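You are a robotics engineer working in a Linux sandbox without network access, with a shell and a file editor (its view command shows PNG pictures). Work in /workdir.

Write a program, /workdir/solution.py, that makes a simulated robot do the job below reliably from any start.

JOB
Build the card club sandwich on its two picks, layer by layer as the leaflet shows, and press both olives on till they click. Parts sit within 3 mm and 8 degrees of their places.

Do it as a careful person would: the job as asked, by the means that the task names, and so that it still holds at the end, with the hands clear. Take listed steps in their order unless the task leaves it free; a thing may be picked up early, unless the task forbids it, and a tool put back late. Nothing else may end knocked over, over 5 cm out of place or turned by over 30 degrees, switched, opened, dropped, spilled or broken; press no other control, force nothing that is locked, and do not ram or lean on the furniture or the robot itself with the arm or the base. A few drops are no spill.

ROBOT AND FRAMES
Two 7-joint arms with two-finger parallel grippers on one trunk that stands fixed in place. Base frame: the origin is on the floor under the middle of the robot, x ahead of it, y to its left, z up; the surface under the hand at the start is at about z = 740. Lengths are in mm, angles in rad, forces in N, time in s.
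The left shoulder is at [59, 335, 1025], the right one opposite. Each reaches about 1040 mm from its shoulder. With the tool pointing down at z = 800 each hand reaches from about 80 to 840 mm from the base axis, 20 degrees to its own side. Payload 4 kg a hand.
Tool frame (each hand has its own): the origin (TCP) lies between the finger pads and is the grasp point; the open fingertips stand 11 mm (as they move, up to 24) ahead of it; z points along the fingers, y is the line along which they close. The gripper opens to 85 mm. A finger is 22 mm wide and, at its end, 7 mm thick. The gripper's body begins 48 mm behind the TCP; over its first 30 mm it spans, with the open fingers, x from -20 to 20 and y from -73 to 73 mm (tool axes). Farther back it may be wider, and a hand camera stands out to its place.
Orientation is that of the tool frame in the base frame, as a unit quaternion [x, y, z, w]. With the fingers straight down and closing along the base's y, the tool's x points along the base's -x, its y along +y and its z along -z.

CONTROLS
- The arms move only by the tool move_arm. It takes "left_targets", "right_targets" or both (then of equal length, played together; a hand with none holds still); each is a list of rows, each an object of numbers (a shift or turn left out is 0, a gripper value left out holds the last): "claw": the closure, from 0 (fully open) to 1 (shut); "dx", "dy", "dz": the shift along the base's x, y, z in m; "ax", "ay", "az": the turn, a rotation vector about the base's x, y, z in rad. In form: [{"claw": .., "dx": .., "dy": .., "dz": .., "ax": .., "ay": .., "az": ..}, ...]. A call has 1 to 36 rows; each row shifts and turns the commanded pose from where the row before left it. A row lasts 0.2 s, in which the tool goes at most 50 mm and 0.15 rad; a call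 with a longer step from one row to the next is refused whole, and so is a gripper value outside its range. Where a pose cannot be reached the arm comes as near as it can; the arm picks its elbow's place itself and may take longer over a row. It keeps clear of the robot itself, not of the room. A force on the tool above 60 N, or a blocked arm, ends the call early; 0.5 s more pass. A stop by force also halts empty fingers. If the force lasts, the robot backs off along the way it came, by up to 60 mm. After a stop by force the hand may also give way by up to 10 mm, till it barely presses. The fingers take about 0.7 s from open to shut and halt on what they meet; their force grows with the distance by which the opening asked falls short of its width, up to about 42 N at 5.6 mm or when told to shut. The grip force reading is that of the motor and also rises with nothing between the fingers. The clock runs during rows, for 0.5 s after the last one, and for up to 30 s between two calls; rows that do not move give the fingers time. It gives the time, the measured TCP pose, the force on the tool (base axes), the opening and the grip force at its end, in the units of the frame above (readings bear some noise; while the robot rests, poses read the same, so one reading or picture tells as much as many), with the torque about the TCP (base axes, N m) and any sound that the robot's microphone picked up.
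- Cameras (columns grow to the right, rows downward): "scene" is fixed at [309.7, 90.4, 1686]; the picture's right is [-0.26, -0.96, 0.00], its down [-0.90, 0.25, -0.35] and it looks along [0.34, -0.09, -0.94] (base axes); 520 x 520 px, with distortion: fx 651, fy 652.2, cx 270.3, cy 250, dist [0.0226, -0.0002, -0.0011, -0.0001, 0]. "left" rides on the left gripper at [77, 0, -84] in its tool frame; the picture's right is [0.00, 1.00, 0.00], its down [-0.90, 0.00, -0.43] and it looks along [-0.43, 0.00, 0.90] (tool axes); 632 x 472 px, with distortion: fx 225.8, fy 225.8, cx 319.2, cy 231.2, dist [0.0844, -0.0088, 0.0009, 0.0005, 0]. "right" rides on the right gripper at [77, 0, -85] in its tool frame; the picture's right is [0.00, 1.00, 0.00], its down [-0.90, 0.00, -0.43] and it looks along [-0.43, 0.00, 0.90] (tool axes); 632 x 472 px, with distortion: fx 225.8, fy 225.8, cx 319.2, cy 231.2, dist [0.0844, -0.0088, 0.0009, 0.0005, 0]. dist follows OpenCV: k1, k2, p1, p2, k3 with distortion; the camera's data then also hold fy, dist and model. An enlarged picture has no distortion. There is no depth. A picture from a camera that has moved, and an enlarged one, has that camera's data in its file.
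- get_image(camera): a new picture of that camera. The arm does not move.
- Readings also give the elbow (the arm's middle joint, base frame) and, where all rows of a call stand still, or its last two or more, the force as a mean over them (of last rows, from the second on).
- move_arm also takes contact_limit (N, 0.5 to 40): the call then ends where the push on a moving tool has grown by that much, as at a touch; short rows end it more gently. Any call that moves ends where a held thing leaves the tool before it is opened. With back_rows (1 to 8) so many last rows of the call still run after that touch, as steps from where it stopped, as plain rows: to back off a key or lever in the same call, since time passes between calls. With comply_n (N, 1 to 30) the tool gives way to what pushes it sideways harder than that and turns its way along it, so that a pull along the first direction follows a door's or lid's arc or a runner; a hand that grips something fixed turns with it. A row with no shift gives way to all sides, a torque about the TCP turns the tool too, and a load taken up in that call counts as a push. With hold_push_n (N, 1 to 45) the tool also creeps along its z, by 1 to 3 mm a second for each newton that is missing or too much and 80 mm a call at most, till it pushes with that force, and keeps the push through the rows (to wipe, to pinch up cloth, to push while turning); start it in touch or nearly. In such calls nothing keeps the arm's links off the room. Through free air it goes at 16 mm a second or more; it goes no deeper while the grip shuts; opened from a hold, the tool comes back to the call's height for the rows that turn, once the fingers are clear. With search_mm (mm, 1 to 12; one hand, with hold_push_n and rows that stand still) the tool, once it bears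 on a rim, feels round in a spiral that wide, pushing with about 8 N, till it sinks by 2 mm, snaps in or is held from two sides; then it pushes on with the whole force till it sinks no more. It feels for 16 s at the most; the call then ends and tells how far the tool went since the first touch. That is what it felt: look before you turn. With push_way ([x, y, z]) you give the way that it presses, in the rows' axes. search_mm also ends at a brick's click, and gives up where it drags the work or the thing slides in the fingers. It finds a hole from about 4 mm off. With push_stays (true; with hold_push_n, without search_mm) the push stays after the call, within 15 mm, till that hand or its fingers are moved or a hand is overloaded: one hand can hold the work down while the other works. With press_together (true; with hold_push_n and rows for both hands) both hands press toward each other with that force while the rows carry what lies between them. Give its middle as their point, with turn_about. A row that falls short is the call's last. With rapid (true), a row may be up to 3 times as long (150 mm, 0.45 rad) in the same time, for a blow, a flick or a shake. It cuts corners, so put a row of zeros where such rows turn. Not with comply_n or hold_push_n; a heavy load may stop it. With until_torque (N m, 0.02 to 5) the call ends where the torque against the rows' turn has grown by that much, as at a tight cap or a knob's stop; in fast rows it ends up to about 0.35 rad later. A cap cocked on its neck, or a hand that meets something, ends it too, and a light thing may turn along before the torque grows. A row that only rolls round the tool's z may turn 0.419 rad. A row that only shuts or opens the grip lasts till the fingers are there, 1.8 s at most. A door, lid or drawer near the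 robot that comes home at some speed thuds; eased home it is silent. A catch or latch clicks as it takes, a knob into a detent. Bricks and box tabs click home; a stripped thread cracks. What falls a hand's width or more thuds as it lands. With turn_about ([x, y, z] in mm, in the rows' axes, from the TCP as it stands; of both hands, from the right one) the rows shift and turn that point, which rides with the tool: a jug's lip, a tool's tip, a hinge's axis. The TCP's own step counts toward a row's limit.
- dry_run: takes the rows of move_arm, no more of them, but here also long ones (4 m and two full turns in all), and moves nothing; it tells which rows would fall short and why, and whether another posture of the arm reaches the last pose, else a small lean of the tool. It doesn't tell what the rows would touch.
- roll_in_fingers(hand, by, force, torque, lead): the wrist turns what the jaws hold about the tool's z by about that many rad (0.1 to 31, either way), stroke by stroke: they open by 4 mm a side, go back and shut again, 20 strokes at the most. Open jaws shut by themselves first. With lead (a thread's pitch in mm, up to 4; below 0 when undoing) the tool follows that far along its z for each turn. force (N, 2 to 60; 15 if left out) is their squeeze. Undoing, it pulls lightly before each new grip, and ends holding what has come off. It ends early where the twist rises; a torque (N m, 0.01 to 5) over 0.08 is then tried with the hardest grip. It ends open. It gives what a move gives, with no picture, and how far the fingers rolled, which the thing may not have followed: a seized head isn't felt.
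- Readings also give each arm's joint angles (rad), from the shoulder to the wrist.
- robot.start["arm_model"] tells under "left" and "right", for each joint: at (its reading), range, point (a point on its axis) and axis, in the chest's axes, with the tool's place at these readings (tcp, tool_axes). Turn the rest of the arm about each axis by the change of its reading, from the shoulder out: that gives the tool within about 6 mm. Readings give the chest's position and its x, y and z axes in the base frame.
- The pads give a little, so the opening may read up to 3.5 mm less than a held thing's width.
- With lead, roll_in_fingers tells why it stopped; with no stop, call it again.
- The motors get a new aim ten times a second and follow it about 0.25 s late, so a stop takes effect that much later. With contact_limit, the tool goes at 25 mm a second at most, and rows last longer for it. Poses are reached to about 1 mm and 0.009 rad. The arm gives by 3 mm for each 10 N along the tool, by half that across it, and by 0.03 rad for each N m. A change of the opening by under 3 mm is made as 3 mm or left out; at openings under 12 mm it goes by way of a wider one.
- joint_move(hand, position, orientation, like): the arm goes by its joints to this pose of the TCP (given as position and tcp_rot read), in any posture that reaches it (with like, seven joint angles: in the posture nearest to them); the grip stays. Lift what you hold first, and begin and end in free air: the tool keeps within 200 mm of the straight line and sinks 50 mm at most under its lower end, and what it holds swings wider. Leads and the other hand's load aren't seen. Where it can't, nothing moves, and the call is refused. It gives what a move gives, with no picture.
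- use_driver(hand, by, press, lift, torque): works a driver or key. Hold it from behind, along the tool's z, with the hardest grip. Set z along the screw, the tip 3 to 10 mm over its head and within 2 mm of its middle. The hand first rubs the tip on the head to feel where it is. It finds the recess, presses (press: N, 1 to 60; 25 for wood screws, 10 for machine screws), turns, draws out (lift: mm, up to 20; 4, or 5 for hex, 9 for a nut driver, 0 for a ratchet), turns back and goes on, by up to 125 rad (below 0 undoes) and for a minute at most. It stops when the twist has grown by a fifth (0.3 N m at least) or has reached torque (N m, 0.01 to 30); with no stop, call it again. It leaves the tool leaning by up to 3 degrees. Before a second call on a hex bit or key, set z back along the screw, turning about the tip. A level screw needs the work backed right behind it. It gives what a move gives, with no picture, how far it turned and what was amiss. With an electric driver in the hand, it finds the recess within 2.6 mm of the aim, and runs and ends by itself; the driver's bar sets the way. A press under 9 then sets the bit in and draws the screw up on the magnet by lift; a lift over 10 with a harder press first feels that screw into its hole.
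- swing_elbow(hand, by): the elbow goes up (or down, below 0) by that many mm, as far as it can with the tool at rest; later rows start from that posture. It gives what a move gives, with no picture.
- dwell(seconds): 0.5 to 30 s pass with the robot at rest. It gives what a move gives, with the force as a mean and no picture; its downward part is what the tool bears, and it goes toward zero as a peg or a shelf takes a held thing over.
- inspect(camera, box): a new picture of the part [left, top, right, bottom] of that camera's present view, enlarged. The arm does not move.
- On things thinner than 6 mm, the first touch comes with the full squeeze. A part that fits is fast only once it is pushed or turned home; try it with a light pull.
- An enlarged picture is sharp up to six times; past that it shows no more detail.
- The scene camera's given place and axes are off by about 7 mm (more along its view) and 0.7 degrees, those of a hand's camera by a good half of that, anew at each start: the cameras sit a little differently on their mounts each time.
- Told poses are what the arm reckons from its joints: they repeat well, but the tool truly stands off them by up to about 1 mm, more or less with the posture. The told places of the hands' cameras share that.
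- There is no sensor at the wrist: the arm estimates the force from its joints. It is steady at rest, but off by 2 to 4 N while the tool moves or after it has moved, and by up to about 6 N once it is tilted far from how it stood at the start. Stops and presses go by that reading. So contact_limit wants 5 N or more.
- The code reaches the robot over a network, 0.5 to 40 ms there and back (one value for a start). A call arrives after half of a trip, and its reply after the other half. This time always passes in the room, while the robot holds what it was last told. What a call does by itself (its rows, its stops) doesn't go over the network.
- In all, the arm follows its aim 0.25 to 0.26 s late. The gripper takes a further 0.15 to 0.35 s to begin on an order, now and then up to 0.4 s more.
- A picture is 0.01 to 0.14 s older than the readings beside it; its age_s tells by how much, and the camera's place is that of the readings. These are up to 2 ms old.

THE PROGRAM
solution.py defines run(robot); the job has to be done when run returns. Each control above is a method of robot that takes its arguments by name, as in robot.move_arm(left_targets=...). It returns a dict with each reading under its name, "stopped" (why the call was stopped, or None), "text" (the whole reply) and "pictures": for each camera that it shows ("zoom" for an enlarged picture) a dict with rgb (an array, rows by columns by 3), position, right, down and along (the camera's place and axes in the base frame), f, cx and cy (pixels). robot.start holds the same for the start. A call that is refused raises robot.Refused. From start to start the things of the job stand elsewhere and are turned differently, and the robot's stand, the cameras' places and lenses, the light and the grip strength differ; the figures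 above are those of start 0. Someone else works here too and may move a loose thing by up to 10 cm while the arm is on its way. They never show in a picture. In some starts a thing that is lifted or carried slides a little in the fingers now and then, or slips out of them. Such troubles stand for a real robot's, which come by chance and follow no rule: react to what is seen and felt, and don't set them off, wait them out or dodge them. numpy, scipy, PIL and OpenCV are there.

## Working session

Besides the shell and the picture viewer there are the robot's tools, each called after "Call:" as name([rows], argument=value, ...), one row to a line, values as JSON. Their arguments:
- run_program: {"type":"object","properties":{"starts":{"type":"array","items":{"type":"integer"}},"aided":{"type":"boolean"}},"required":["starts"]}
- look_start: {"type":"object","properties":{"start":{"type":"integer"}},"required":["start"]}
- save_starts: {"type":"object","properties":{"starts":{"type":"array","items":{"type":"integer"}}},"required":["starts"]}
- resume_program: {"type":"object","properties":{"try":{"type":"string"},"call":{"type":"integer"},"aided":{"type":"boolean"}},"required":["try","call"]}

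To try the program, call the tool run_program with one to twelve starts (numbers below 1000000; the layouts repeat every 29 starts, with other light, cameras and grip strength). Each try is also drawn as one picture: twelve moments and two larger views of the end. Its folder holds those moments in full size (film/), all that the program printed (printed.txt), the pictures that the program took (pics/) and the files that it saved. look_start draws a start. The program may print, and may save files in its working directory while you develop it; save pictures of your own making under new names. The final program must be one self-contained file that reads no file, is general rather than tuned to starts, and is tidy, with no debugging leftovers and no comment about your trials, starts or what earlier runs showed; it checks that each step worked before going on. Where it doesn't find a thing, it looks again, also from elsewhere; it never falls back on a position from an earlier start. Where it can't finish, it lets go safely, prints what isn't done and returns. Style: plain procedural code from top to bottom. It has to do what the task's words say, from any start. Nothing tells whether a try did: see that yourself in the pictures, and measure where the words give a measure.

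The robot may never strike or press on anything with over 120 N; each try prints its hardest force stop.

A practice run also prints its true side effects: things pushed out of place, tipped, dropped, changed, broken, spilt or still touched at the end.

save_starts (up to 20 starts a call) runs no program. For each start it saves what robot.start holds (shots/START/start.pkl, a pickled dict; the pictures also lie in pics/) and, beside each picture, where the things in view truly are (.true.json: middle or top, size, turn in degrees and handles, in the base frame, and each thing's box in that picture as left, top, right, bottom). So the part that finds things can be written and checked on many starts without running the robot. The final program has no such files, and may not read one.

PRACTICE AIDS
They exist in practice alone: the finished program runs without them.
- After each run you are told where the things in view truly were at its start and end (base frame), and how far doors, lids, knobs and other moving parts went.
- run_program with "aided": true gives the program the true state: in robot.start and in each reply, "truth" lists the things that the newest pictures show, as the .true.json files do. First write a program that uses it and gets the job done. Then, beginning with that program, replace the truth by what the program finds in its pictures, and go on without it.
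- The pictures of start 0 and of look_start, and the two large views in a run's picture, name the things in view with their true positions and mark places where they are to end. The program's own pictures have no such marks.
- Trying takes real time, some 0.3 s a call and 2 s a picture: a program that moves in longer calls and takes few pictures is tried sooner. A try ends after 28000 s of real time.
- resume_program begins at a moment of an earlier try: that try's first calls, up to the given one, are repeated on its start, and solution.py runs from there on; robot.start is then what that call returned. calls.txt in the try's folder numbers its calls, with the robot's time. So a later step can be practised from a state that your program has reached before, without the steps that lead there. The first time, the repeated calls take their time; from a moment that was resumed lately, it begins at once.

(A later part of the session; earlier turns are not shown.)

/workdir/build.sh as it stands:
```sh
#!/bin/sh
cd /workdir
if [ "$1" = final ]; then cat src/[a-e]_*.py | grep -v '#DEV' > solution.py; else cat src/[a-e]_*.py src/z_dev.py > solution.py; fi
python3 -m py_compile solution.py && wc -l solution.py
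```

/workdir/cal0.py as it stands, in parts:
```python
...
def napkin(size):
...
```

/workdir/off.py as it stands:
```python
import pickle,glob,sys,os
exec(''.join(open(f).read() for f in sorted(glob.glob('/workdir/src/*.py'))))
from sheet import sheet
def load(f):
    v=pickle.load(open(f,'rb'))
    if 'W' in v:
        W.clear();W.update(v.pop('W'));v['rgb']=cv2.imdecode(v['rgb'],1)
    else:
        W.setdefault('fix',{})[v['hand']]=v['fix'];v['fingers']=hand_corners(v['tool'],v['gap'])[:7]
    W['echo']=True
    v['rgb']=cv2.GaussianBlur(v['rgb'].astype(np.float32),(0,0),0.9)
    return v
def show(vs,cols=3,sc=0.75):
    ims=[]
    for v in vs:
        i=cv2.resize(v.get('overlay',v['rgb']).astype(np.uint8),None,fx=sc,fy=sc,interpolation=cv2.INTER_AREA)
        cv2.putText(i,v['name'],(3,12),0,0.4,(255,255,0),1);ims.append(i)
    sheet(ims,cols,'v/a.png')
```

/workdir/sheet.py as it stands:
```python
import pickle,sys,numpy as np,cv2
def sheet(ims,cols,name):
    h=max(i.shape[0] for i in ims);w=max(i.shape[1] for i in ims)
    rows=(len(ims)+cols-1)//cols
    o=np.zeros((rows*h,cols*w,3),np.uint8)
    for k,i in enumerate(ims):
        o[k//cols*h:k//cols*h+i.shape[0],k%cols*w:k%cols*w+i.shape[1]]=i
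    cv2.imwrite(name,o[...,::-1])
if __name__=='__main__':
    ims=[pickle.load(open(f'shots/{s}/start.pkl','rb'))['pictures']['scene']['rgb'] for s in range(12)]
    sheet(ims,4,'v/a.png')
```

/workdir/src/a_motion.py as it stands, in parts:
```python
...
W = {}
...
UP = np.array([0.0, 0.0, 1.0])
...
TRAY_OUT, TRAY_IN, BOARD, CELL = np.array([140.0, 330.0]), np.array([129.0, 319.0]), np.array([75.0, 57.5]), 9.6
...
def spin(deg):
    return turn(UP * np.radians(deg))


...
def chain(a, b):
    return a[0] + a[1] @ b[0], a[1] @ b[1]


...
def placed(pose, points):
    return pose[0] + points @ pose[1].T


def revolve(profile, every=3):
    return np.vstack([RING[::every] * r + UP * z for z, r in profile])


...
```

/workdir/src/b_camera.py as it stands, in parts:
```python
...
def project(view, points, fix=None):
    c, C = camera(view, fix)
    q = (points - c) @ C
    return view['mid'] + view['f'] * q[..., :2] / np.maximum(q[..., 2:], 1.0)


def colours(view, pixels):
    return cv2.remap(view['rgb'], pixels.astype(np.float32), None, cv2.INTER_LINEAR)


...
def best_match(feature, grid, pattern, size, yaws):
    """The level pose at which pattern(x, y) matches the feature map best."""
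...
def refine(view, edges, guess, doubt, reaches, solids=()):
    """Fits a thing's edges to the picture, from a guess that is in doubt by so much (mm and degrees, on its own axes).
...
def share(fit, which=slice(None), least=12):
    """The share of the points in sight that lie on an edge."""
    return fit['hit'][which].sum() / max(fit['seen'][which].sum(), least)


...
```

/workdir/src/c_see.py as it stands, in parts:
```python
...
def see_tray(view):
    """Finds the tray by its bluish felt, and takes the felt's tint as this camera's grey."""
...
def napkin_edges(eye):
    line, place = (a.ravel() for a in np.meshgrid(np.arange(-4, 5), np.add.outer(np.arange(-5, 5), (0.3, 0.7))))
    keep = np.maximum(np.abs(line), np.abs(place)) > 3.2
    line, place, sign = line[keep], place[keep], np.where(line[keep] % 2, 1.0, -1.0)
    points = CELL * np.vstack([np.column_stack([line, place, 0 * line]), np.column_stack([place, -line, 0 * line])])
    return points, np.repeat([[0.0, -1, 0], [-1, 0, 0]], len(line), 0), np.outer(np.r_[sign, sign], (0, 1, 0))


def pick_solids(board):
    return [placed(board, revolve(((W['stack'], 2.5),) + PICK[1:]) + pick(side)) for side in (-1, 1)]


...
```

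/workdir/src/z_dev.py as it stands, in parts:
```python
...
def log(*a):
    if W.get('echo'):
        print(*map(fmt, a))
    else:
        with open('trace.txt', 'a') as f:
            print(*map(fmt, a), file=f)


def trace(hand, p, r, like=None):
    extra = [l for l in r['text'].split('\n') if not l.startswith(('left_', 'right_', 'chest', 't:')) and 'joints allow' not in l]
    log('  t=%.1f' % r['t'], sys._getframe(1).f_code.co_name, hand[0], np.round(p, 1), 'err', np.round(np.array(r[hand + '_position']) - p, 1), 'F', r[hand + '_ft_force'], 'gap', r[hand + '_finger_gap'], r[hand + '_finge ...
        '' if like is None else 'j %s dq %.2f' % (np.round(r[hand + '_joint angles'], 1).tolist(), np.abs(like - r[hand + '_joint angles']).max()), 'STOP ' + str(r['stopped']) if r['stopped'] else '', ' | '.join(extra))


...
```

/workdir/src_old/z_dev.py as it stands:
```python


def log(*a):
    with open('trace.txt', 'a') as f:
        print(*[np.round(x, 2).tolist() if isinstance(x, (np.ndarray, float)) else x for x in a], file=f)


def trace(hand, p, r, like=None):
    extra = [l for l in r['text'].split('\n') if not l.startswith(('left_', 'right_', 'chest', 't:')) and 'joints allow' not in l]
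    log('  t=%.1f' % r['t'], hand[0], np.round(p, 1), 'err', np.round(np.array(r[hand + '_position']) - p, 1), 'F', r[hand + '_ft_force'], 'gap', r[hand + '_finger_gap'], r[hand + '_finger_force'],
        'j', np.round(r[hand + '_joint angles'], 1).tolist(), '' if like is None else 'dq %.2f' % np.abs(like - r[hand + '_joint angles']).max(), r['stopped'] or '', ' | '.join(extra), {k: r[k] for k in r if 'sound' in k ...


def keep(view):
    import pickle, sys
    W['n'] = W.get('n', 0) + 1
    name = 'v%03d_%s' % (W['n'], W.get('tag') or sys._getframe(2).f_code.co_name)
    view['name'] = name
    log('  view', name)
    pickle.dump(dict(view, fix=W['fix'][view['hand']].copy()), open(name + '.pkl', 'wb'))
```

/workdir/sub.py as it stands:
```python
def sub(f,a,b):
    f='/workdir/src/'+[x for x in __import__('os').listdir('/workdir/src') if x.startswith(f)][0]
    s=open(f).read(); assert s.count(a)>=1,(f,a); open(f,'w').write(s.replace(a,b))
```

View /workdir/v/a.png

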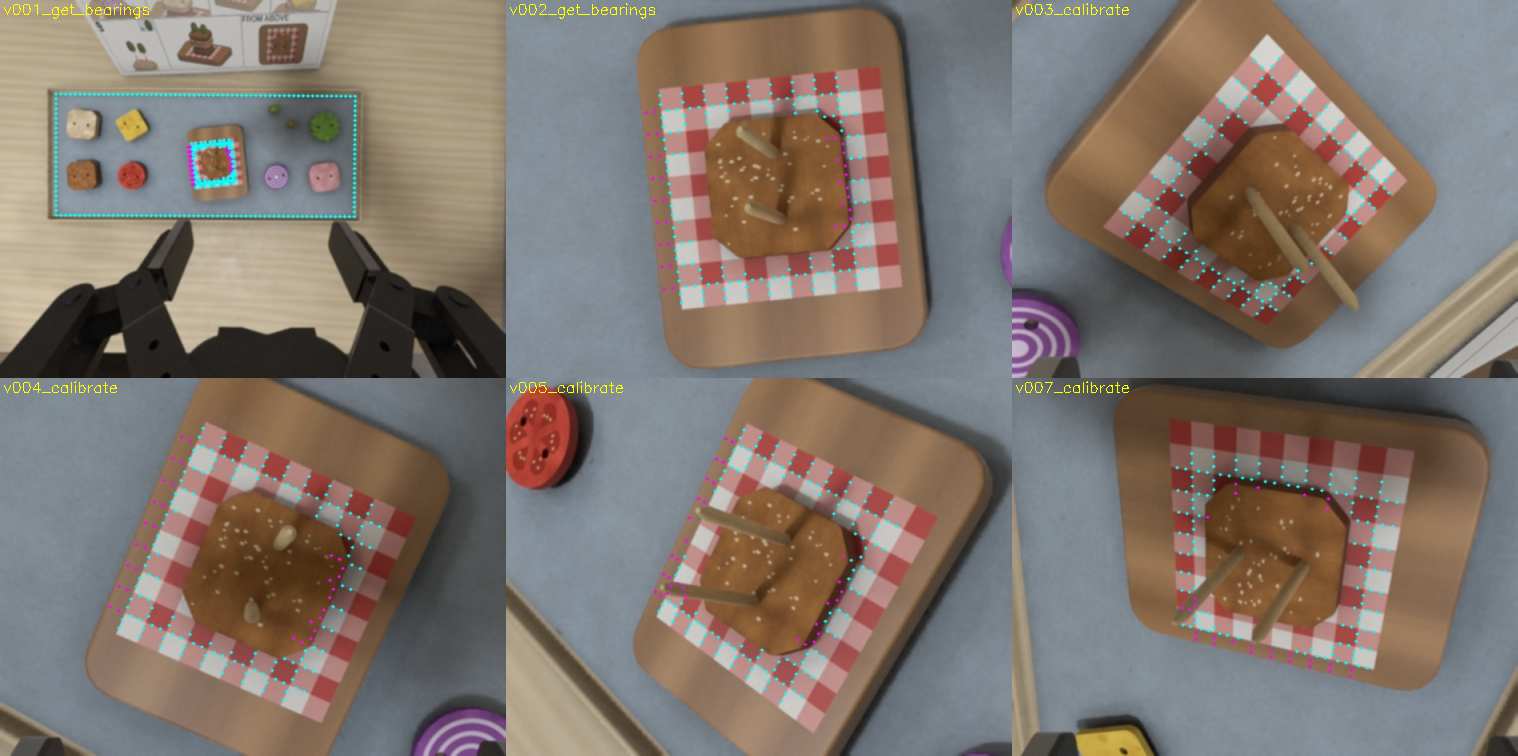

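```bash
cd /workdir && cat > ed.py <<'EOF'
from sub import sub
sub('c_','''def see_board(view, solids=(), lean=0.01):
    """Looks all over the tray for the napkin."""''','''def checks_seen(view, pose):
    """How many of the napkin's edges show where that pose has them."""
    points, tangents, change = napkin_edges(None)
    left, right = (colours(view, project(view, placed(pose, points + side * np.cross(UP, tangents)))[None])[0, :, 1] + 10 for side in (1.5, -1.5))
    return np.sum(np.log(left / right) * change[:, 1] > 0.15)


def see_board(view, solids=(), lean=0.01):
    """Looks all over the tray for the napkin; its checks repeat, so all poses that look alike are compared."""''')
sub('c_','''    return fit_board(view, best_match(feature, grid, napkin_pattern, 68, range(0, 360, 4)), solids, lean)
''','''    rough = fit_napkin(view, best_match(feature, grid, napkin_pattern, 68, range(0, 360, 5)), solids, lean)['pose']
    alike = [chain(rough, (CELL * np.array([x, y, 0.0]), spin(yaw))) for x in range(-3, 4) for y in range(-3, 4) for yaw in range(0, 360, 90)]
    return fit_board(view, max(alike, key=lambda pose: checks_seen(view, pose)), solids, lean)
''')
sub('c_','''def fit_board(view, guess, solids=(), lean=0.01):
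    """Fits the napkin's checks and, if they agree, notes where the board stands."""
    stack = placed(guess, revolve(((0, 35), (W['stack'], 34))))
    fit = refine(view, napkin_edges, guess, (4, 4, 4, lean, lean, 3), (3, 2, 1), [stack] + pick_solids(guess) + list(solids))
    fit['good'] = share(fit, least=40) > 0.75
''','''def fit_napkin(view, guess, solids, lean):
    stack = placed(guess, revolve(((0, 35), (W['stack'], 34))))
    return refine(view, napkin_edges, guess, (4, 4, 4, lean, lean, 3), (3, 2, 1), [stack] + pick_solids(guess) + list(solids))


def fit_board(view, guess, solids=(), lean=0.01):
    """Fits the napkin's checks and, if they agree, notes where the board stands."""
    fit = fit_napkin(view, guess, solids, lean)
    fit['good'] = share(fit, least=40) > 0.87
''')
sub('z_',"log('    fit', sys._getframe(2).f_code.co_name,","log('    fit', sys._getframe(2).f_code.co_name, sys._getframe(3).f_code.co_name,")
EOF
python3 ed.py; cat > t4.py <<'EOF'
exec(open('off.py').read())
import time
for f in sorted(glob.glob('runs/013_start16/v0*.pkl'))[:16]:
    v=load(f)
    if 'right' not in W['felt']: see_tray(v)
    t=time.time();fit=see_board(v,lean=1.0);print(f,fit['good'],checks_seen(v,fit['pose']),time.time()-t)
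EOF
python3 t4.py | cut -c1-200
```

```text
    fit fit_tray see_tray [646.3, 7.8, 743.5] yaw -0.4 z [0.0, -0.0, 1.0] moved [-0.69, -1.19, -1.55] hit 176 / 176
    fit fit_napkin see_board [627.8, -20.0, 762.6] yaw 5.7 z [-0.0, -0.0, 1.0] moved [0.7, -0.59, -0.36] hit 172 / 172
    fit fit_napkin fit_board [627.8, -20.0, 762.6] yaw 5.7 z [-0.0, -0.0, 1.0] moved [-0.0, -0.01, -0.02] hit 171 / 171
runs/013_start16/v001_get_bearings.pkl True 191 0.7890615463256836
    fit fit_napkin see_board [626.8, -20.6, 762.0] yaw 5.7 z [0.0, -0.0, 1.0] moved [-0.31, 0.37, -1.0] hit 177 / 177
    fit fit_napkin fit_board [626.8, -20.6, 762.0] yaw 5.7 z [0.0, -0.01, 1.0] moved [0.0, 0.01, -0.04] hit 178 / 178
runs/013_start16/v002_get_bearings.pkl True 192 0.8060736656188965
    fit fit_napkin see_board [629.9, -14.7, 763.7] yaw 5.8 z [0.0, -0.01, 1.0] moved [-0.43, -0.12, 0.71] hit 164 / 165
    fit fit_napkin fit_board [629.9, -14.7, 763.7] yaw 5.8 z [0.0, -0.01, 1.0] moved [-0.01, -0.0, 0.01] hit 162 / 162
runs/013_start16/v003_calibrate.pkl True 182 0.8140010833740234
    fit fit_napkin see_board [628.1, -20.6, 762.2] yaw 5.7 z [-0.0, -0.0, 1.0] moved [-0.56, 0.41, -0.81] hit 178 / 178
    fit fit_napkin fit_board [628.2, -20.6, 762.2] yaw 5.7 z [-0.0, -0.0, 1.0] moved [0.0, -0.0, -0.0] hit 179 / 179
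runs/013_start16/v004_calibrate.pkl True 192 0.8215129375457764
    fit fit_napkin see_board [628.2, -19.5, 760.2] yaw 5.8 z [0.0, -0.0, 1.0] moved [-0.48, 1.48, -2.85] hit 159 / 159
    fit fit_napkin fit_board [628.2, -19.5, 760.1] yaw 5.8 z [0.0, -0.0, 1.0] moved [-0.01, 0.02, -0.04] hit 158 / 158
runs/013_start16/v005_calibrate.pkl True 183 0.8037455081939697
    fit fit_napkin see_board [627.5, -20.8, 763.9] yaw 5.8 z [-0.0, -0.0, 1.0] moved [0.36, 0.2, 0.87] hit 157 / 157
    fit fit_napkin fit_board [627.5, -20.8, 763.9] yaw 5.8 z [-0.0, -0.0, 1.0] moved [-0.0, -0.0, -0.0] hit 157 / 157
runs/013_start16/v006_calibrate.pkl True 176 0.7974238395690918
    fit fit_napkin see_board [623.1, -16.6, 761.4] yaw 5.7 z [0.0, -0.0, 1.0] moved [0.77, 1.17, -1.61] hit 157 / 157
    fit fit_napkin fit_board [623.1, -16.6, 761.4] yaw 5.7 z [0.0, -0.0, 1.0] moved [0.0, 0.0, -0.01] hit 159 / 159
runs/013_start16/v007_calibrate.pkl True 177 0.7867767810821533
    fit fit_napkin see_board [628.6, -20.0, 763.4] yaw 5.7 z [0.0, -0.0, 1.0] moved [-0.09, -0.64, 0.4] hit 170 / 170
    fit fit_napkin fit_board [628.6, -20.0, 763.4] yaw 5.7 z [0.0, -0.0, 1.0] moved [0.0, -0.0, -0.01] hit 167 / 167
runs/013_start16/v008_get_bearings.pkl True 190 0.7925732135772705
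    fit fit_napkin see_board [627.1, -20.5, 762.2] yaw 5.7 z [0.0, -0.0, 1.0] moved [-0.8, 0.54, -0.75] hit 173 / 173
    fit fit_napkin fit_board [627.1, -20.5, 762.2] yaw 5.7 z [0.0, -0.0, 1.0] moved [0.01, 0.02, -0.06] hit 174 / 174
runs/013_start16/v009_get_bearings.pkl True 188 0.8087704181671143
    fit fit_napkin see_board [629.7, -14.8, 763.8] yaw 5.8 z [0.0, -0.01, 1.0] moved [0.18, -0.2, 0.77] hit 163 / 164
    fit fit_napkin fit_board [629.7, -14.8, 763.8] yaw 5.8 z [0.0, -0.01, 1.0] moved [-0.0, 0.0, 0.0] hit 161 / 161
runs/013_start16/v010_calibrate.pkl True 183 0.8220295906066895
    fit fit_napkin see_board [628.0, -20.6, 762.1] yaw 5.7 z [-0.0, -0.0, 1.0] moved [0.06, 0.41, -0.9] hit 179 / 179
    fit fit_napkin fit_board [628.0, -20.6, 762.1] yaw 5.7 z [-0.0, -0.0, 1.0] moved [-0.0, 0.0, -0.01] hit 179 / 179
runs/013_start16/v011_calibrate.pkl True 192 0.8270180225372314
    fit fit_napkin see_board [628.1, -19.5, 760.4] yaw 5.8 z [0.0, -0.0, 1.0] moved [-1.38, 1.48, -2.64] hit 156 / 156
    fit fit_napkin fit_board [628.1, -19.5, 760.3] yaw 5.8 z [0.0, -0.0, 1.0] moved [-0.01, 0.03, -0.05] hit 159 / 159
runs/013_start16/v012_calibrate.pkl True 182 0.8160052299499512
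    fit fit_napkin see_board [627.7, -21.0, 764.1] yaw 5.8 z [-0.0, -0.0, 1.0] moved [-0.17, 0.05, 1.13] hit 159 / 159
    fit fit_napkin fit_board [627.7, -21.0, 764.1] yaw 5.8 z [-0.0, -0.0, 1.0] moved [-0.0, 0.01, 0.01] hit 156 / 156
runs/013_start16/v013_calibrate.pkl True 176 0.8250696659088135
    fit fit_napkin see_board [623.0, -16.5, 761.4] yaw 5.7 z [0.0, -0.0, 1.0] moved [-0.12, 1.36, -1.62] hit 153 / 153
    fit fit_napkin fit_board [623.0, -16.5, 761.4] yaw 5.7 z [0.0, -0.0, 1.0] moved [0.0, 0.01, -0.02] hit 157 / 157
runs/013_start16/v014_calibrate.pkl True 181 0.8301873207092285
    fit fit_napkin see_board [626.5, -20.2, 761.8] yaw 5.7 z [-0.0, 0.0, 1.0] moved [0.23, 0.78, -1.19] hit 170 / 170
    fit fit_napkin fit_board [626.5, -20.3, 761.8] yaw 5.7 z [-0.0, 0.0, 1.0] moved [0.0, -0.01, -0.06] hit 172 / 172
runs/013_start16/v015_get_bearings.pkl True 191 0.8049020767211914
    fit fit_napkin see_board [625.6, -20.7, 761.9] yaw 5.7 z [0.0, -0.0, 1.0] moved [-0.26, -0.2, -1.1] hit 176 / 176
    fit fit_napkin fit_board [625.6, -20.7, 761.9] yaw 5.7 z [0.0, -0.0, 1.0] moved [0.0, -0.0, -0.01] hit 178 / 178
runs/013_start16/v016_get_bearings.pkl True 192 0.8046555519104004
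```

```bash
cd /workdir && ./build.sh
```

```text
1230 solution.py
```

Call:
run_program(starts=[16])

```text
start 16: the program ran to its end; ended at 482 s after 268 calls; force stops 0; side effects: none; picture: runs/014_start16/film.png
truly, at the start (base frame, mm): sandwich board with two picks middle [627.0, -18.0, 788.0], turned 6.0 degrees; card lettuce leaf middle [705.0, -240.0, 755.0], turned -82.0 degrees; card tomato round middle [600.0, 160.0, 756.0], turned -102.0 degrees; card onion round middle [600.0, -140.0, 755.0], turned -75.0 degrees; pale card toast middle [705.0, 260.0, 757.0], turned -96.0 degrees; thick card ham middle [600.0, -240.0, 755.0], turned -80.0 degrees; thick card cheese middle [705.0, 160.0, 755.0], turned -104.0 degrees; seeded card toast middle [600.0, 260.0, 757.0], turned -85.0 degrees; wooden olive middle [742.0, -135.0, 754.0], turned 101.0 degrees; wooden olive middle [710.0, -170.0, 757.0], turned 90.0 degrees; sandwich project tray middle [645.0, 10.0, 748.0], turned -90.0 degrees; club sandwich leaflet middle [920.0, -17.0, 873.0], turned -87.0 degrees
truly, at the end (base frame, mm): sandwich board with two picks middle [628.0, -18.0, 788.0], turned 6.0 degrees; card lettuce leaf middle [628.0, -18.0, 774.0], turned 6.0 degrees; card tomato round middle [628.0, -18.0, 780.0], turned -174.0 degrees; card onion round middle [628.0, -19.0, 785.0], turned 6.0 degrees; pale card toast middle [628.0, -18.0, 792.0], turned -173.0 degrees; thick card ham middle [628.0, -19.0, 799.0], turned 6.0 degrees; thick card cheese middle [628.0, -18.0, 804.0], turned -174.0 degrees; seeded card toast middle [629.0, -18.0, 811.0], turned 6.0 degrees; wooden olive middle [642.0, -17.0, 830.0], turned 165.0 degrees; wooden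 olive middle [614.0, -20.0, 830.0], turned 99.0 degrees
The sandwich is built and both olives have clicked.
```

View /workdir/runs/014_start16/film.png

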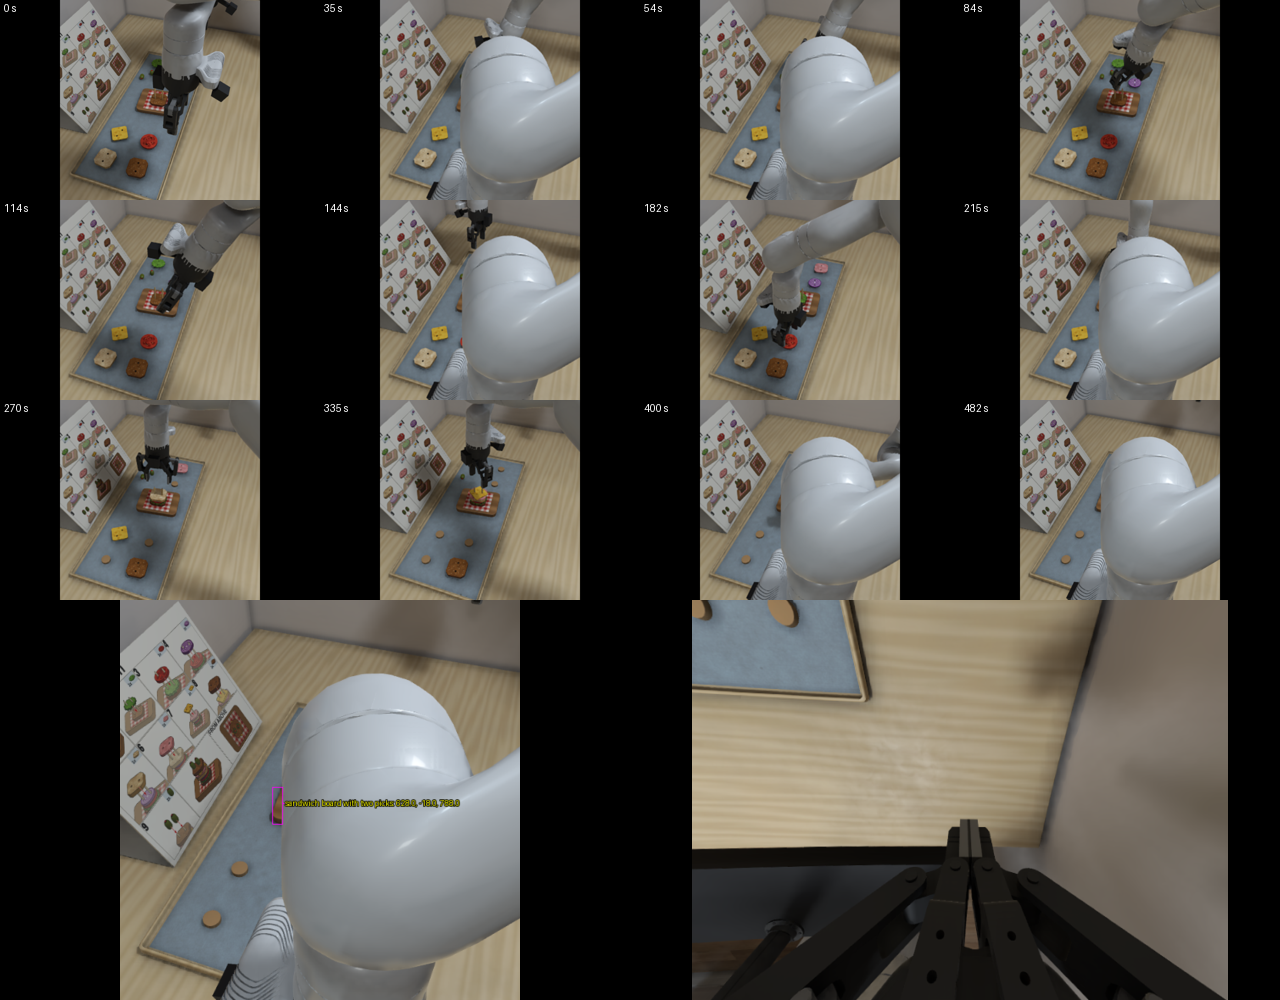

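```bash
cd /workdir && grep -v -E "^  t=|^  view|fit_napkin|^    layer" runs/014_start16/trace.txt | cut -c1-190 | head -150
```

```text
    fit fit_tray see_tray [646.3, 7.8, 743.5] yaw -0.4 z [0.0, -0.0, 1.0] moved [-0.69, -1.19, -1.55] hit 176 / 176
calibrated right 6 [-4.27, -1.55, -0.95] [-0.23, 0.09, -0.11] [626.7, -16.97, 762.82, 5.83] 0.42
    fit fit_tray see_tray [644.1, 9.0, 744.3] yaw 0.1 z [0.0, 0.0, 1.0] moved [0.09, -0.05, -0.69] hit 173 / 173
calibrated left 6 [-1.73, -3.47, -1.78] [-0.34, 0.04, -0.35] [626.23, -18.0, 764.27, 6.66] 0.36
    fit fit_tray survey [645.7, 10.9, 745.8] yaw 0.5 z [0.0, 0.0, 1.0] moved [1.58, 1.93, 0.84] hit 105 / 105
    fit see_layer see_loose [599.1, 160.1, 756.3] yaw 78.4 z [-0.01, 0.01, 1.0] moved [-0.68, 0.11, 3.26] hit 144 / 144
found tomato [599.1, 160.1, 756.3] yaw 78.4 z [-0.01, 0.01, 1.0]
    fit see_layer see_loose [703.1, 260.9, 758.6] yaw 84.5 z [0.0, 0.0, 1.0] moved [-1.61, -1.15, 5.64] hit 144 / 144
found pale toast [703.1, 260.9, 758.6] yaw 84.5 z [0.0, 0.0, 1.0]
    fit see_layer see_loose [704.9, 160.8, 754.2] yaw 76.5 z [-0.01, 0.0, 1.0] moved [0.15, -0.47, 1.24] hit 141 / 144
found cheese [704.9, 160.8, 754.2] yaw 76.5 z [-0.01, 0.0, 1.0]
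    fit see_layer see_loose [598.5, 261.5, 753.5] yaw -84.2 z [0.03, -0.08, 1.0] moved [-0.3, 0.63, 0.52] hit 121 / 144
found seeded toast [598.5, 261.5, 753.5] yaw -84.2 z [0.03, -0.08, 1.0]
    fit fit_tray survey [646.1, 11.1, 744.6] yaw -0.4 z [0.0, -0.0, 1.0] moved [0.45, 0.21, -0.42] hit 106 / 106
    fit see_layer see_loose [703.2, -239.1, 756.3] yaw -82.4 z [0.01, -0.0, 1.0] moved [-1.26, 0.07, 3.3] hit 138 / 144
found lettuce [703.2, -239.1, 756.3] yaw -82.4 z [0.01, -0.0, 1.0]
    fit see_layer see_loose [599.5, -138.7, 754.4] yaw -75.4 z [-0.01, 0.0, 1.0] moved [0.03, -0.42, 1.45] hit 143 / 144
found onion [599.5, -138.7, 754.4] yaw -75.4 z [-0.01, 0.0, 1.0]
    fit see_layer see_loose [598.8, -238.8, 755.4] yaw -80.5 z [0.0, 0.01, 1.0] moved [0.3, 0.36, 2.38] hit 144 / 144
found ham [598.8, -238.8, 755.4] yaw -80.5 z [0.0, 0.01, 1.0]
    fit match_olive see_loose_olive [743.0, -135.3, 750.1] yaw 10.9 z [-0.19, 0.98, -0.0] moved [1.04, 0.35, -2.34] hit 81 / 96
    olive 1202 0.84
found first olive [741.2, -135.5, 754.0] yaw 10.9 z [-0.19, 0.98, 0.0]
    fit match_olive see_loose_olive [737.3, -136.8, 765.7] yaw 1.7 z [-0.03, 0.99, 0.12] moved [-2.21, 0.08, 2.33] hit 32 / 96
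    olive 1325 0.33
    fit fit_tray survey [644.2, 11.1, 745.1] yaw 0.4 z [-0.0, 0.0, 1.0] moved [-1.89, -0.01, 0.12] hit 102 / 102
    fit match_olive see_loose_olive [711.8, -171.2, 753.4] yaw -0.0 z [-0.01, 0.02, 1.0] moved [0.09, -0.1, -0.4] hit 87 / 96
    olive 939 0.91
found second olive [710.5, -169.4, 757.0] yaw -0.0 z [0.0, 0.0, 1.0]
== lettuce 0
  grasp lettuce 13.65 right [703.3, -239.1, 770.0] yaw -7.4 z [-0.01, 0.0, -1.0] 59.89
    fit see_layer see_loose [705.4, -238.7, 756.0] yaw -82.3 z [0.0, 0.0, 1.0] moved [-0.81, 0.05, -0.33] hit 133 / 144
  grasp lettuce 4.93 right [705.4, -238.6, 769.6] yaw -7.3 z [-0.0, -0.0, -1.0] 59.89
    fit see_layer measure_grip [706.2, -237.5, 864.8] yaw -82.8 z [0.0, -0.01, 1.0] moved [-0.22, -0.07, -0.18] hit 123 / 129
  held lettuce [1.1, -1.1, 14.0] yaw 75.6 z [0.0, 0.01, -1.0] change [0.5, -1.13, 0.17] 0.69
  seat lettuce 2.73 [0.0, 0.0, 11.5] yaw 0.0 z [0.0, 0.0, 1.0]
    fit see_layer measure_grip [627.2, -15.8, 842.8] yaw 6.3 z [0.0, -0.01, 1.0] moved [0.49, 1.95, 0.23] hit 124 / 130
  held lettuce [2.1, -0.7, 13.8] yaw 75.6 z [0.0, 0.01, -1.0] change [1.04, 0.46, -0.21] 0.14
    fit see_threaded slide_on [626.9, -16.6, 826.0] yaw 5.8 z [0.0, 0.0, 1.0] moved [-0.17, -0.12, -0.05] hit 104 / 112
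    threaded lettuce 0.93 [-0.17, -0.12, -0.05] 0.06
    fit see_threaded add_part [626.9, -17.4, 775.4] yaw 5.9 z [-0.01, -0.06, 1.0] moved [0.34, -0.58, 0.98] hit 85 / 102
    threaded lettuce 0.86 [0.34, -0.58, 0.98] 3.54
== tomato 0
  grasp tomato 12.31 left [598.9, 160.1, 770.3] yaw -11.5 z [0.01, -0.01, -1.0] 56.0
    fit see_layer see_loose [599.3, 160.2, 756.9] yaw 78.4 z [-0.0, -0.0, 1.0] moved [-0.73, 0.36, 0.6] hit 143 / 144
  grasp tomato 3.71 left [599.3, 160.2, 770.9] yaw -11.6 z [0.0, 0.0, -1.0] 56.0
    fit see_layer measure_grip [599.6, 160.8, 865.2] yaw 78.3 z [-0.0, -0.02, 1.0] moved [0.2, 0.08, 0.09] hit 124 / 124
  held tomato [0.6, -0.1, 14.2] yaw -89.7 z [0.0, 0.02, -1.0] change [0.18, -0.12, -0.09] 0.84
  seat tomato 3.18 [0.0, 0.0, 17.0] yaw 0.0 z [0.0, 0.0, 1.0]
    fit see_layer measure_grip [626.4, -17.3, 845.8] yaw 6.5 z [0.0, -0.01, 1.0] moved [0.51, -0.39, 0.04] hit 124 / 125
  held tomato [0.1, 0.4, 14.2] yaw -89.8 z [0.01, 0.02, -1.0] change [-0.56, 0.53, -0.03] 0.45
    fit see_threaded slide_on [627.1, -18.2, 828.8] yaw 7.0 z [-0.0, 0.0, 1.0] moved [-0.01, -0.17, 0.15] hit 111 / 112
    threaded tomato 0.99 [-0.01, -0.17, 0.15] 0.15
    fit see_threaded add_part [627.1, -18.2, 781.2] yaw 7.0 z [-0.0, 0.0, 1.0] moved [0.36, -0.13, -0.29] hit 99 / 100
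    threaded tomato 0.99 [0.36, -0.13, -0.29] 0.34
== onion 0
  grasp onion 12.02 right [599.4, -138.7, 769.7] yaw 14.6 z [0.01, -0.0, -1.0] 52.0
    fit see_layer see_loose [599.8, -138.8, 754.8] yaw -75.4 z [0.0, 0.0, 1.0] moved [0.27, -0.04, 0.35] hit 137 / 144
  grasp onion 3.36 right [599.8, -138.8, 770.1] yaw 14.6 z [-0.0, -0.0, -1.0] 52.0
    fit see_layer measure_grip [599.9, -138.3, 865.8] yaw -75.2 z [0.01, -0.02, 1.0] moved [1.18, 0.24, 0.39] hit 119 / 120
  held onion [0.7, -0.9, 15.0] yaw 89.7 z [0.0, 0.02, -1.0] change [0.2, -0.93, -0.39] 0.98
  seat onion 2.99 [0.0, 0.0, 22.5] yaw 0.0 z [0.0, 0.0, 1.0]
    fit see_layer measure_grip [628.0, -16.2, 843.4] yaw 5.7 z [-0.0, 0.0, 1.0] moved [0.27, 0.62, 0.18] hit 114 / 120
  held onion [1.3, -0.6, 14.8] yaw 90.1 z [0.0, 0.02, -1.0] change [0.59, 0.33, -0.18] 0.43
    fit see_threaded slide_on [627.7, -17.2, 826.7] yaw 6.0 z [-0.0, -0.0, 1.0] moved [0.23, -0.06, 0.16] hit 103 / 108
    threaded onion 1.0 [0.23, -0.06, 0.16] 0.18
    fit see_threaded add_part [627.4, -17.7, 785.5] yaw 6.4 z [0.0, -0.01, 1.0] moved [-0.0, -0.58, 0.06] hit 101 / 104
    threaded onion 1.0 [-0.0, -0.58, 0.06] 0.8
== pale toast 0
  grasp pale toast 13.79 left [703.2, 260.9, 770.7] yaw -5.5 z [-0.0, -0.0, -1.0] 58.0
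    fit see_layer see_loose [705.0, 259.9, 759.1] yaw 84.5 z [-0.0, -0.0, 1.0] moved [-0.07, 0.25, 0.5] hit 144 / 144
  grasp pale toast 5.07 left [704.9, 259.9, 771.2] yaw -5.5 z [0.0, 0.0, -1.0] 58.0
    fit see_layer measure_grip [704.5, 260.3, 868.0] yaw 85.0 z [0.0, -0.01, 1.0] moved [0.23, 0.36, -0.07] hit 110 / 110
  held pale toast [-0.6, -0.4, 11.5] yaw -90.3 z [0.0, 0.01, -1.0] change [-0.81, -0.38, 0.07] 0.93
  seat pale toast 3.4 [0.0, 0.0, 29.5] yaw 0.0 z [0.0, 0.0, 1.0]
    fit see_layer measure_grip [627.0, -18.2, 847.0] yaw 6.5 z [-0.0, 0.0, 1.0] moved [0.31, -0.23, 0.21] hit 107 / 107
  held pale toast [-0.4, 0.3, 11.3] yaw -90.3 z [0.0, 0.01, -1.0] change [0.27, 0.71, -0.2] 0.19
    fit see_threaded slide_on [627.4, -18.3, 830.9] yaw 7.0 z [-0.0, 0.0, 1.0] moved [0.11, 0.32, 0.15] hit 103 / 103
    threaded pale toast 1.0 [0.11, 0.32, 0.15] 0.12
    fit see_threaded add_part [627.5, -18.6, 793.9] yaw 7.8 z [-0.0, -0.0, 1.0] moved [-0.0, -0.16, -0.04] hit 109 / 111
    threaded pale toast 0.98 [-0.0, -0.16, -0.04] 1.14
== ham 0
  grasp ham 11.25 right [598.8, -238.8, 769.0] yaw 9.5 z [-0.0, -0.01, -1.0] 60.0
    fit see_layer see_loose [600.2, -238.6, 756.1] yaw -80.4 z [0.0, 0.0, 1.0] moved [0.41, 0.08, 0.68] hit 142 / 144
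  grasp ham 2.7 right [600.2, -238.6, 769.7] yaw 9.6 z [-0.0, -0.0, -1.0] 60.0
    fit see_layer measure_grip [600.1, -237.5, 864.2] yaw -81.0 z [0.01, -0.01, 1.0] moved [-0.69, -0.1, -0.69] hit 115 / 115
  held ham [0.1, -1.0, 14.6] yaw 90.3 z [0.01, 0.01, -1.0] change [0.29, -1.02, 0.7] 0.97
  seat ham 2.39 [0.0, 0.0, 36.5] yaw 0.0 z [0.0, 0.0, 1.0]
    fit see_layer measure_grip [628.2, -16.6, 843.7] yaw 5.8 z [-0.0, -0.0, 1.0] moved [0.18, 1.04, 0.07] hit 115 / 118
  held ham [1.1, -0.7, 14.6] yaw 90.4 z [0.01, 0.01, -1.0] change [1.01, 0.29, -0.06] 0.2
    fit see_threaded slide_on [627.7, -16.8, 826.8] yaw 5.7 z [0.01, 0.0, 1.0] moved [0.41, 0.15, 0.15] hit 104 / 106
    threaded ham 0.97 [0.41, 0.15, 0.15] 0.14
    fit see_threaded add_part [627.4, -17.5, 799.7] yaw 5.7 z [-0.03, 0.08, 1.0] moved [-0.08, -0.4, 0.43] hit 84 / 109
    threaded ham 0.74 [-0.08, -0.4, 0.43] 4.66
== cheese 0
  grasp cheese 14.37 left [704.8, 160.8, 769.7] yaw -58.5 z [0.01, -0.0, -1.0] 51.05
    fit see_layer see_loose [704.4, 160.0, 756.7] yaw 76.4 z [-0.0, -0.0, 1.0] moved [0.43, -1.02, 2.48] hit 142 / 144
  grasp cheese 5.51 left [704.3, 159.9, 772.2] yaw -58.6 z [0.0, 0.0, -1.0] 51.05
    fit see_layer measure_grip [704.2, 159.8, 864.2] yaw 76.6 z [0.02, 0.0, 1.0] moved [0.42, 0.06, -0.46] hit 104 / 104
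  held cheese [-0.9, 0.3, 16.3] yaw -135.2 z [0.01, -0.02, -1.0] change [-0.54, 0.32, 0.46] 0.99
  seat cheese 2.92 [0.0, 0.0, 41.5] yaw 0.0 z [0.0, 0.0, 1.0]
    fit see_layer measure_grip [627.5, -19.2, 846.6] yaw 6.5 z [0.01, 0.01, 1.0] moved [0.11, -0.13, 0.33] hit 102 / 104
  held cheese [-0.1, 0.9, 16.0] yaw -135.4 z [-0.0, -0.02, -1.0] change [0.74, 0.53, -0.34] 0.52
    fit see_threaded slide_on [627.5, -18.5, 828.6] yaw 7.1 z [-0.0, -0.0, 1.0] moved [-0.01, -0.05, 0.12] hit 91 / 92
    threaded cheese 0.98 [-0.01, -0.05, 0.12] 0.28
    fit see_threaded add_part [627.0, -17.9, 805.5] yaw 6.8 z [0.0, 0.01, 1.0] moved [-0.39, 0.37, -0.61] hit 105 / 106
    threaded cheese 0.99 [-0.39, 0.37, -0.61] 0.47
== seeded toast 0
  grasp seeded toast 11.65 left [599.0, 260.4, 768.0] yaw -174.1 z [-0.03, 0.08, -1.0] 58.0
    fit see_layer see_loose [599.5, 260.2, 758.5] yaw -84.5 z [0.0, 0.0, 1.0] moved [-3.1, -0.75, 5.14] hit 144 / 144
  grasp seeded toast 3.03 left [599.5, 260.2, 770.6] yaw -174.5 z [-0.0, -0.0, -1.0] 58.0
    fit see_layer measure_grip [599.6, 260.9, 867.4] yaw -84.4 z [0.0, -0.0, 1.0] moved [-0.72, -0.06, 0.29] hit 107 / 107
  held seeded toast [0.0, 1.0, 11.6] yaw -90.1 z [-0.0, -0.01, -1.0] change [-0.27, 1.01, -0.29] 0.4
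  seat seeded toast 3.17 [0.0, 0.0, 48.5] yaw 0.0 z [0.0, 0.0, 1.0]
    fit see_layer measure_grip [628.6, -16.7, 847.1] yaw 6.4 z [-0.0, 0.0, 1.0] moved [-0.26, -0.28, 0.08] hit 107 / 107
  held seeded toast [-0.7, 0.3, 11.6] yaw -90.1 z [-0.0, -0.01, -1.0] change [-0.75, -0.71, -0.07] 0.18
    fit see_threaded slide_on [627.4, -18.1, 830.3] yaw 6.9 z [-0.0, -0.0, 1.0] moved [0.1, 0.04, -0.15] hit 99 / 101
    threaded seeded toast 0.97 [0.1, 0.04, -0.15] 0.12
    fit see_threaded add_part [627.7, -18.2, 812.5] yaw 6.8 z [-0.0, -0.0, 1.0] moved [0.08, 0.08, -0.41] hit 103 / 112
    threaded seeded toast 0.91 [0.08, 0.08, -0.41] 0.15
== first olive 0
  grasp first olive 22.58 right [741.2, -135.5, 769.7] yaw 100.9 z [0.0, -0.0, -1.0] 17.85
    fit match_olive see_loose_olive [738.8, -134.0, 754.8] yaw 9.4 z [-0.18, 0.98, 0.06] moved [-0.44, 0.52, 1.61] hit 87 / 96
    olive 1072 0.91
  grasp first olive 12.97 right [738.9, -134.5, 769.7] yaw 100.4 z [0.0, -0.0, -1.0] 17.84
    fit match_olive see_held_olive [730.5, -137.1, 869.4] yaw 9.8 z [-0.18, 0.98, 0.04] moved [-0.17, -0.25, 0.54] hit 47 / 47
    olive 1006 1.0
  held first olive [-0.3, -0.6, 14.8] yaw 90.3 z [1.0, -0.0, -0.04] change [-0.17, -0.61, -0.48] 2.08
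  seat first olive 9.88 [14.0, 0.0, 68.3] yaw -105.0 z [0.0, 0.0, 1.0]
    fit match_olive see_held_olive [640.9, -15.5, 851.9] yaw -99.5 z [0.0, -0.0, 1.0] moved [-0.55, 0.2, -0.93] hit 44 / 47
    olive 1125 0.94
  held first olive [-1.3, -0.9, 14.3] yaw 90.5 z [1.0, -0.0, -0.04] change [-0.95, -0.25, -0.49] 0.19
    fit board_stayed thread [627.8, -17.4, 762.8] yaw 5.7 z [0.0, 0.0, 1.0] moved [0.0, 0.0, 0.0] hit 0 / 0
    fit match_olive see_threaded [641.9, -15.8, 835.8] yaw -99.3 z [-0.0, -0.0, 1.0] moved [-0.54, 0.13, -0.69] hit 45 / 47
    olive 984 0.96
    threaded first olive 0.96 [-0.01, -0.29, -0.1] 0.13
    fit match_olive see_threaded [639.7, -16.6, 832.6] yaw -0.0 z [-0.04, -0.0, 1.0] moved [-0.54, 0.02, 1.61] hit 95 / 96
    olive 992 0.99
    threaded first olive 0.99 [-1.62, -0.37, 1.08] 2.45
== second olive 0
  grasp second olive 12.33 right [710.5, -169.4, 771.9] yaw 160.9 z [0.0, -0.0, -1.0] 17.97
    fit match_olive see_loose_olive [708.6, -168.8, 757.2] yaw 0.0 z [-0.03, 0.01, 1.0] moved [-0.85, 0.25, 0.88] hit 96 / 96
    olive 707 1.0
  grasp second olive 4.09 right [708.7, -168.8, 771.9] yaw 162.8 z [0.0, -0.0, -1.0] 17.92
    fit match_olive see_held_olive [709.2, -168.0, 868.8] yaw -0.1 z [0.06, 0.06, 1.0] moved [-0.26, 0.11, -0.61] hit 26 / 29
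    olive 906 0.65
    fit match_olive see_held_olive [709.1, -168.0, 868.7] yaw -0.5 z [0.05, 0.07, 1.0] moved [-1.25, 0.09, -1.48] hit 26 / 30
    olive 887 0.65
  held second olive [-0.2, 0.6, 14.8] yaw 163.2 z [-0.05, 0.07, -1.0] change [-0.22, 0.63, 0.19] 5.03
  seat second olive 1.59 [-14.0, 0.0, 68.3] yaw 0.0 z [0.0, 0.0, 1.0]
```

```bash
cd /workdir && cat > rep.py <<'EOF'
import sys,glob,re
for pat in sys.argv[1:]:
  for d in sorted(glob.glob('runs/'+pat+'*')):
    print('#####',d)
    try: L=open(d+'/trace.txt').read().split('\n')
    except: continue
    v=''
    for l in L:
        if l.startswith('  view'): v=l.split()[1][:4]
        if l.startswith('==') and not l.endswith(' 0') or re.search('calibrated|LOST|set down|REFUSED|NOT SEEN|STOP|heard',l) or (l.startswith('==') and 'olive' in l):
            l=re.sub(r' j \[.*?\] dq','dq',l)
            print(v,l[:200])
EOF
python3 rep.py 014; grep -A70 "== first olive" runs/014_start16/trace.txt | grep "^  t=" | cut -c1-200
```

```text
##### runs/014_start16
v007 calibrated right 6 [-4.27, -1.55, -0.95] [-0.23, 0.09, -0.11] [626.7, -16.97, 762.82, 5.83] 0.42
v014 calibrated left 6 [-1.73, -3.47, -1.78] [-0.34, 0.04, -0.35] [626.23, -18.0, 764.27, 6.66] 0.36
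v069 == first olive 0
v076   t=432.8 move r [641.3, -16.2, 836.1] err [0.1, 0.9, 29.6] F [-0.9, 0.7, 2.1] gap 0.0 23.2  STOP stopped in row 14 (right hand): the force on the tool changed by as much as was asked; the commanded p
v076 == second olive 0
v083   t=472.8 move r [614.2, -18.6, 835.8] err [0.2, 0.6, 30.0] F [-0.9, -0.6, 0.1] gap 0.0 23.8  STOP stopped in row 13 (right hand): the force on the tool changed by as much as was asked; the commanded 
  t=366.9 claw r [429.8, -470.0, 999.9] err [0.0, 0.0, 0.0] F [0.0, 1.1, -1.3] gap 30.4 0.0   
  t=370.1 hop l [430.0, 470.0, 1000.0] err [-0.8, 0.0, 0.0] F [-0.8, -0.7, 1.4] gap 67.2 0.1 j [-0.4, 0.3, 0.0, 1.7, -0.0, 1.2, 0.4] dq 0.02  
  t=374.1 hop r [732.1, -138.2, 883.1] err [-0.4, 0.6, -0.5] F [-1.5, -0.6, -0.2] gap 30.4 0.2 j [0.3, 1.2, -0.0, 0.4, 0.0, 1.6, 1.5] dq 0.05  
  t=378.0 move r [741.2, -135.5, 801.7] err [0.5, -0.2, 0.3] F [0.1, 0.7, -1.0] gap 30.4 0.1   
  t=379.7 move r [738.9, -134.5, 787.7] err [0.2, -0.8, 0.6] F [-0.6, 1.1, 0.7] gap 30.4 0.1   
  t=381.2 move r [738.9, -134.5, 769.7] err [-0.8, 0.1, -0.4] F [-0.2, 1.0, 0.5] gap 30.4 0.0   
  t=382.5 claw r [738.1, -134.4, 769.3] err [0.0, 0.0, 0.0] F [-0.1, 1.1, 0.4] gap 17.6 28.8   
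  t=384.6 move r [730.8, -136.5, 883.9] err [0.3, -0.1, 0.3] F [-0.5, 1.3, -1.3] gap 17.6 28.6   
  t=392.9 hop r [544.3, -28.3, 886.3] err [0.1, -0.1, -0.0] F [-0.4, 1.7, -1.4] gap 17.6 28.6 j [0.7, 0.6, 0.0, 1.8, 0.7, 0.4, -1.1] dq 0.01  
  t=395.6 hop r [523.8, 84.6, 889.6] err [0.4, 0.1, 0.4] F [-1.1, 1.5, -1.1] gap 17.6 29.2 j [0.7, 0.6, -0.1, 1.8, 0.3, 0.1, -0.8] dq 0.11  
  t=397.8 hop r [555.7, 131.5, 888.3] err [0.1, 0.3, -0.4] F [-1.1, 2.5, -1.8] gap 17.6 28.8 j [0.8, 0.7, -0.0, 1.9, -0.0, -0.5, -0.5] dq 0.07  
  t=400.0 hop r [608.9, 88.3, 897.9] err [0.0, 0.2, -0.1] F [0.6, 3.8, -2.4] gap 17.6 28.4 j [0.8, 0.9, 0.0, 2.0, -0.4, -1.0, -0.2] dq 0.05  
  t=402.2 hop r [627.1, -18.1, 920.2] err [-0.1, -0.3, 0.0] F [0.2, 4.2, -2.5] gap 17.6 28.9 j [0.8, 1.0, 0.0, 2.0, -0.7, -1.5, 0.0] dq 0.02  
  t=405.5 move r [627.1, -18.1, 853.7] err [-0.3, 0.4, 0.0] F [0.4, 3.4, -2.0] gap 17.6 28.3   
  t=407.0 move r [627.6, -18.3, 847.1] err [0.5, -0.0, 0.3] F [0.2, 4.3, -2.2] gap 17.6 29.2   
  t=408.7 move r [627.6, -18.3, 838.1] err [0.2, 0.5, -0.4] F [0.5, 3.7, -1.9] gap 17.6 28.9   
  t=409.7 move r [627.6, -18.3, 836.4] err [-0.3, -0.4, 0.1] F [0.5, 5.2, -1.8] gap 17.6 28.8   
  t=410.8 claw r [627.3, -18.8, 836.4] err [0.0, 0.0, 0.0] F [0.0, 4.3, -2.1] gap 26.4 0.1   
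  t=412.6 move r [627.3, -18.8, 920.2] err [-0.4, 0.0, 0.5] F [0.0, 3.5, -2.2] gap 26.4 0.0   
  t=413.9 claw r [627.0, -18.8, 920.8] err [0.0, 0.0, 0.0] F [0.1, 3.5, -2.3] gap 0.0 23.4   
  t=417.1 hop r [678.9, 83.0, 887.1] err [-0.0, 0.1, 0.5] F [-1.1, 3.5, -1.8] gap 0.0 23.1 j [0.8, 0.9, 0.1, 1.7, -0.6, -0.6, 0.7] dq 0.14  
  t=420.1 hop r [682.8, 145.5, 885.4] err [0.2, 0.4, 0.4] F [1.0, 1.8, -2.9] gap 0.0 22.7 j [0.7, 0.9, 0.1, 1.4, -0.4, 0.2, 1.3] dq 0.18  
  t=422.7 hop r [670.0, 106.8, 884.7] err [0.1, 0.1, 0.0] F [0.4, 2.1, -1.4] gap 0.0 23.9 j [0.6, 0.9, -0.0, 1.0, -0.1, 0.8, 1.9] dq 0.10  
  t=425.5 hop r [645.2, -17.8, 901.9] err [0.2, -0.1, -0.3] F [0.8, 1.5, -1.0] gap 0.0 23.2 j [0.5, 1.0, -0.1, 0.7, 0.0, 1.4, 2.6] dq 0.05  
  t=428.0 move r [641.3, -16.2, 879.3] err [-0.1, -0.4, 0.4] F [0.0, 0.7, -0.7] gap 0.0 23.4   
  t=429.5 move r [641.3, -16.2, 870.3] err [-0.3, 0.4, 0.1] F [-0.4, 1.0, -0.3] gap 0.0 23.8   
  t=432.8 move r [641.3, -16.2, 836.1] err [0.1, 0.9, 29.6] F [-0.9, 0.7, 2.1] gap 0.0 23.2  STOP stopped in row 14 (right hand): the force on the tool changed by as much as was asked; the commanded p
  t=434.5 move r [641.3, -16.2, 891.3] err [-0.2, -0.3, -0.3] F [0.7, 1.9, -1.5] gap 0.0 23.2   
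  t=436.4 claw r [641.0, -16.5, 890.6] err [0.0, 0.0, 0.0] F [0.7, 1.9, -1.4] gap 30.8 0.0   
  t=438.5 hop r [710.5, -169.4, 883.1] err [-0.5, -0.0, -0.0] F [0.1, 0.9, -1.2] gap 30.8 0.0 j [0.2, 1.0, 0.0, 0.7, -0.0, 1.4, 2.6] dq 0.01  
  t=443.2 move r [710.5, -169.4, 803.9] err [0.3, 0.5, 0.8] F [-0.6, 1.7, 0.6] gap 30.8 0.2   
  t=445.1 move r [708.7, -168.8, 789.9] err [0.6, -0.7, -0.6] F [0.3, 0.7, -0.6] gap 30.8 0.1   
  t=446.6 move r [708.7, -168.8, 771.9] err [-0.1, -0.1, -0.4] F [0.1, 0.8, 0.0] gap 30.8 0.0   
  t=447.8 claw r [708.6, -168.9, 771.6] err [0.0, 0.0, 0.0] F [0.1, 0.8, -0.1] gap 17.6 28.8   
  t=449.7 move r [708.6, -168.9, 884.0] err [0.1, 0.4, -0.4] F [0.2, 0.5, -0.6] gap 17.6 28.2   
```

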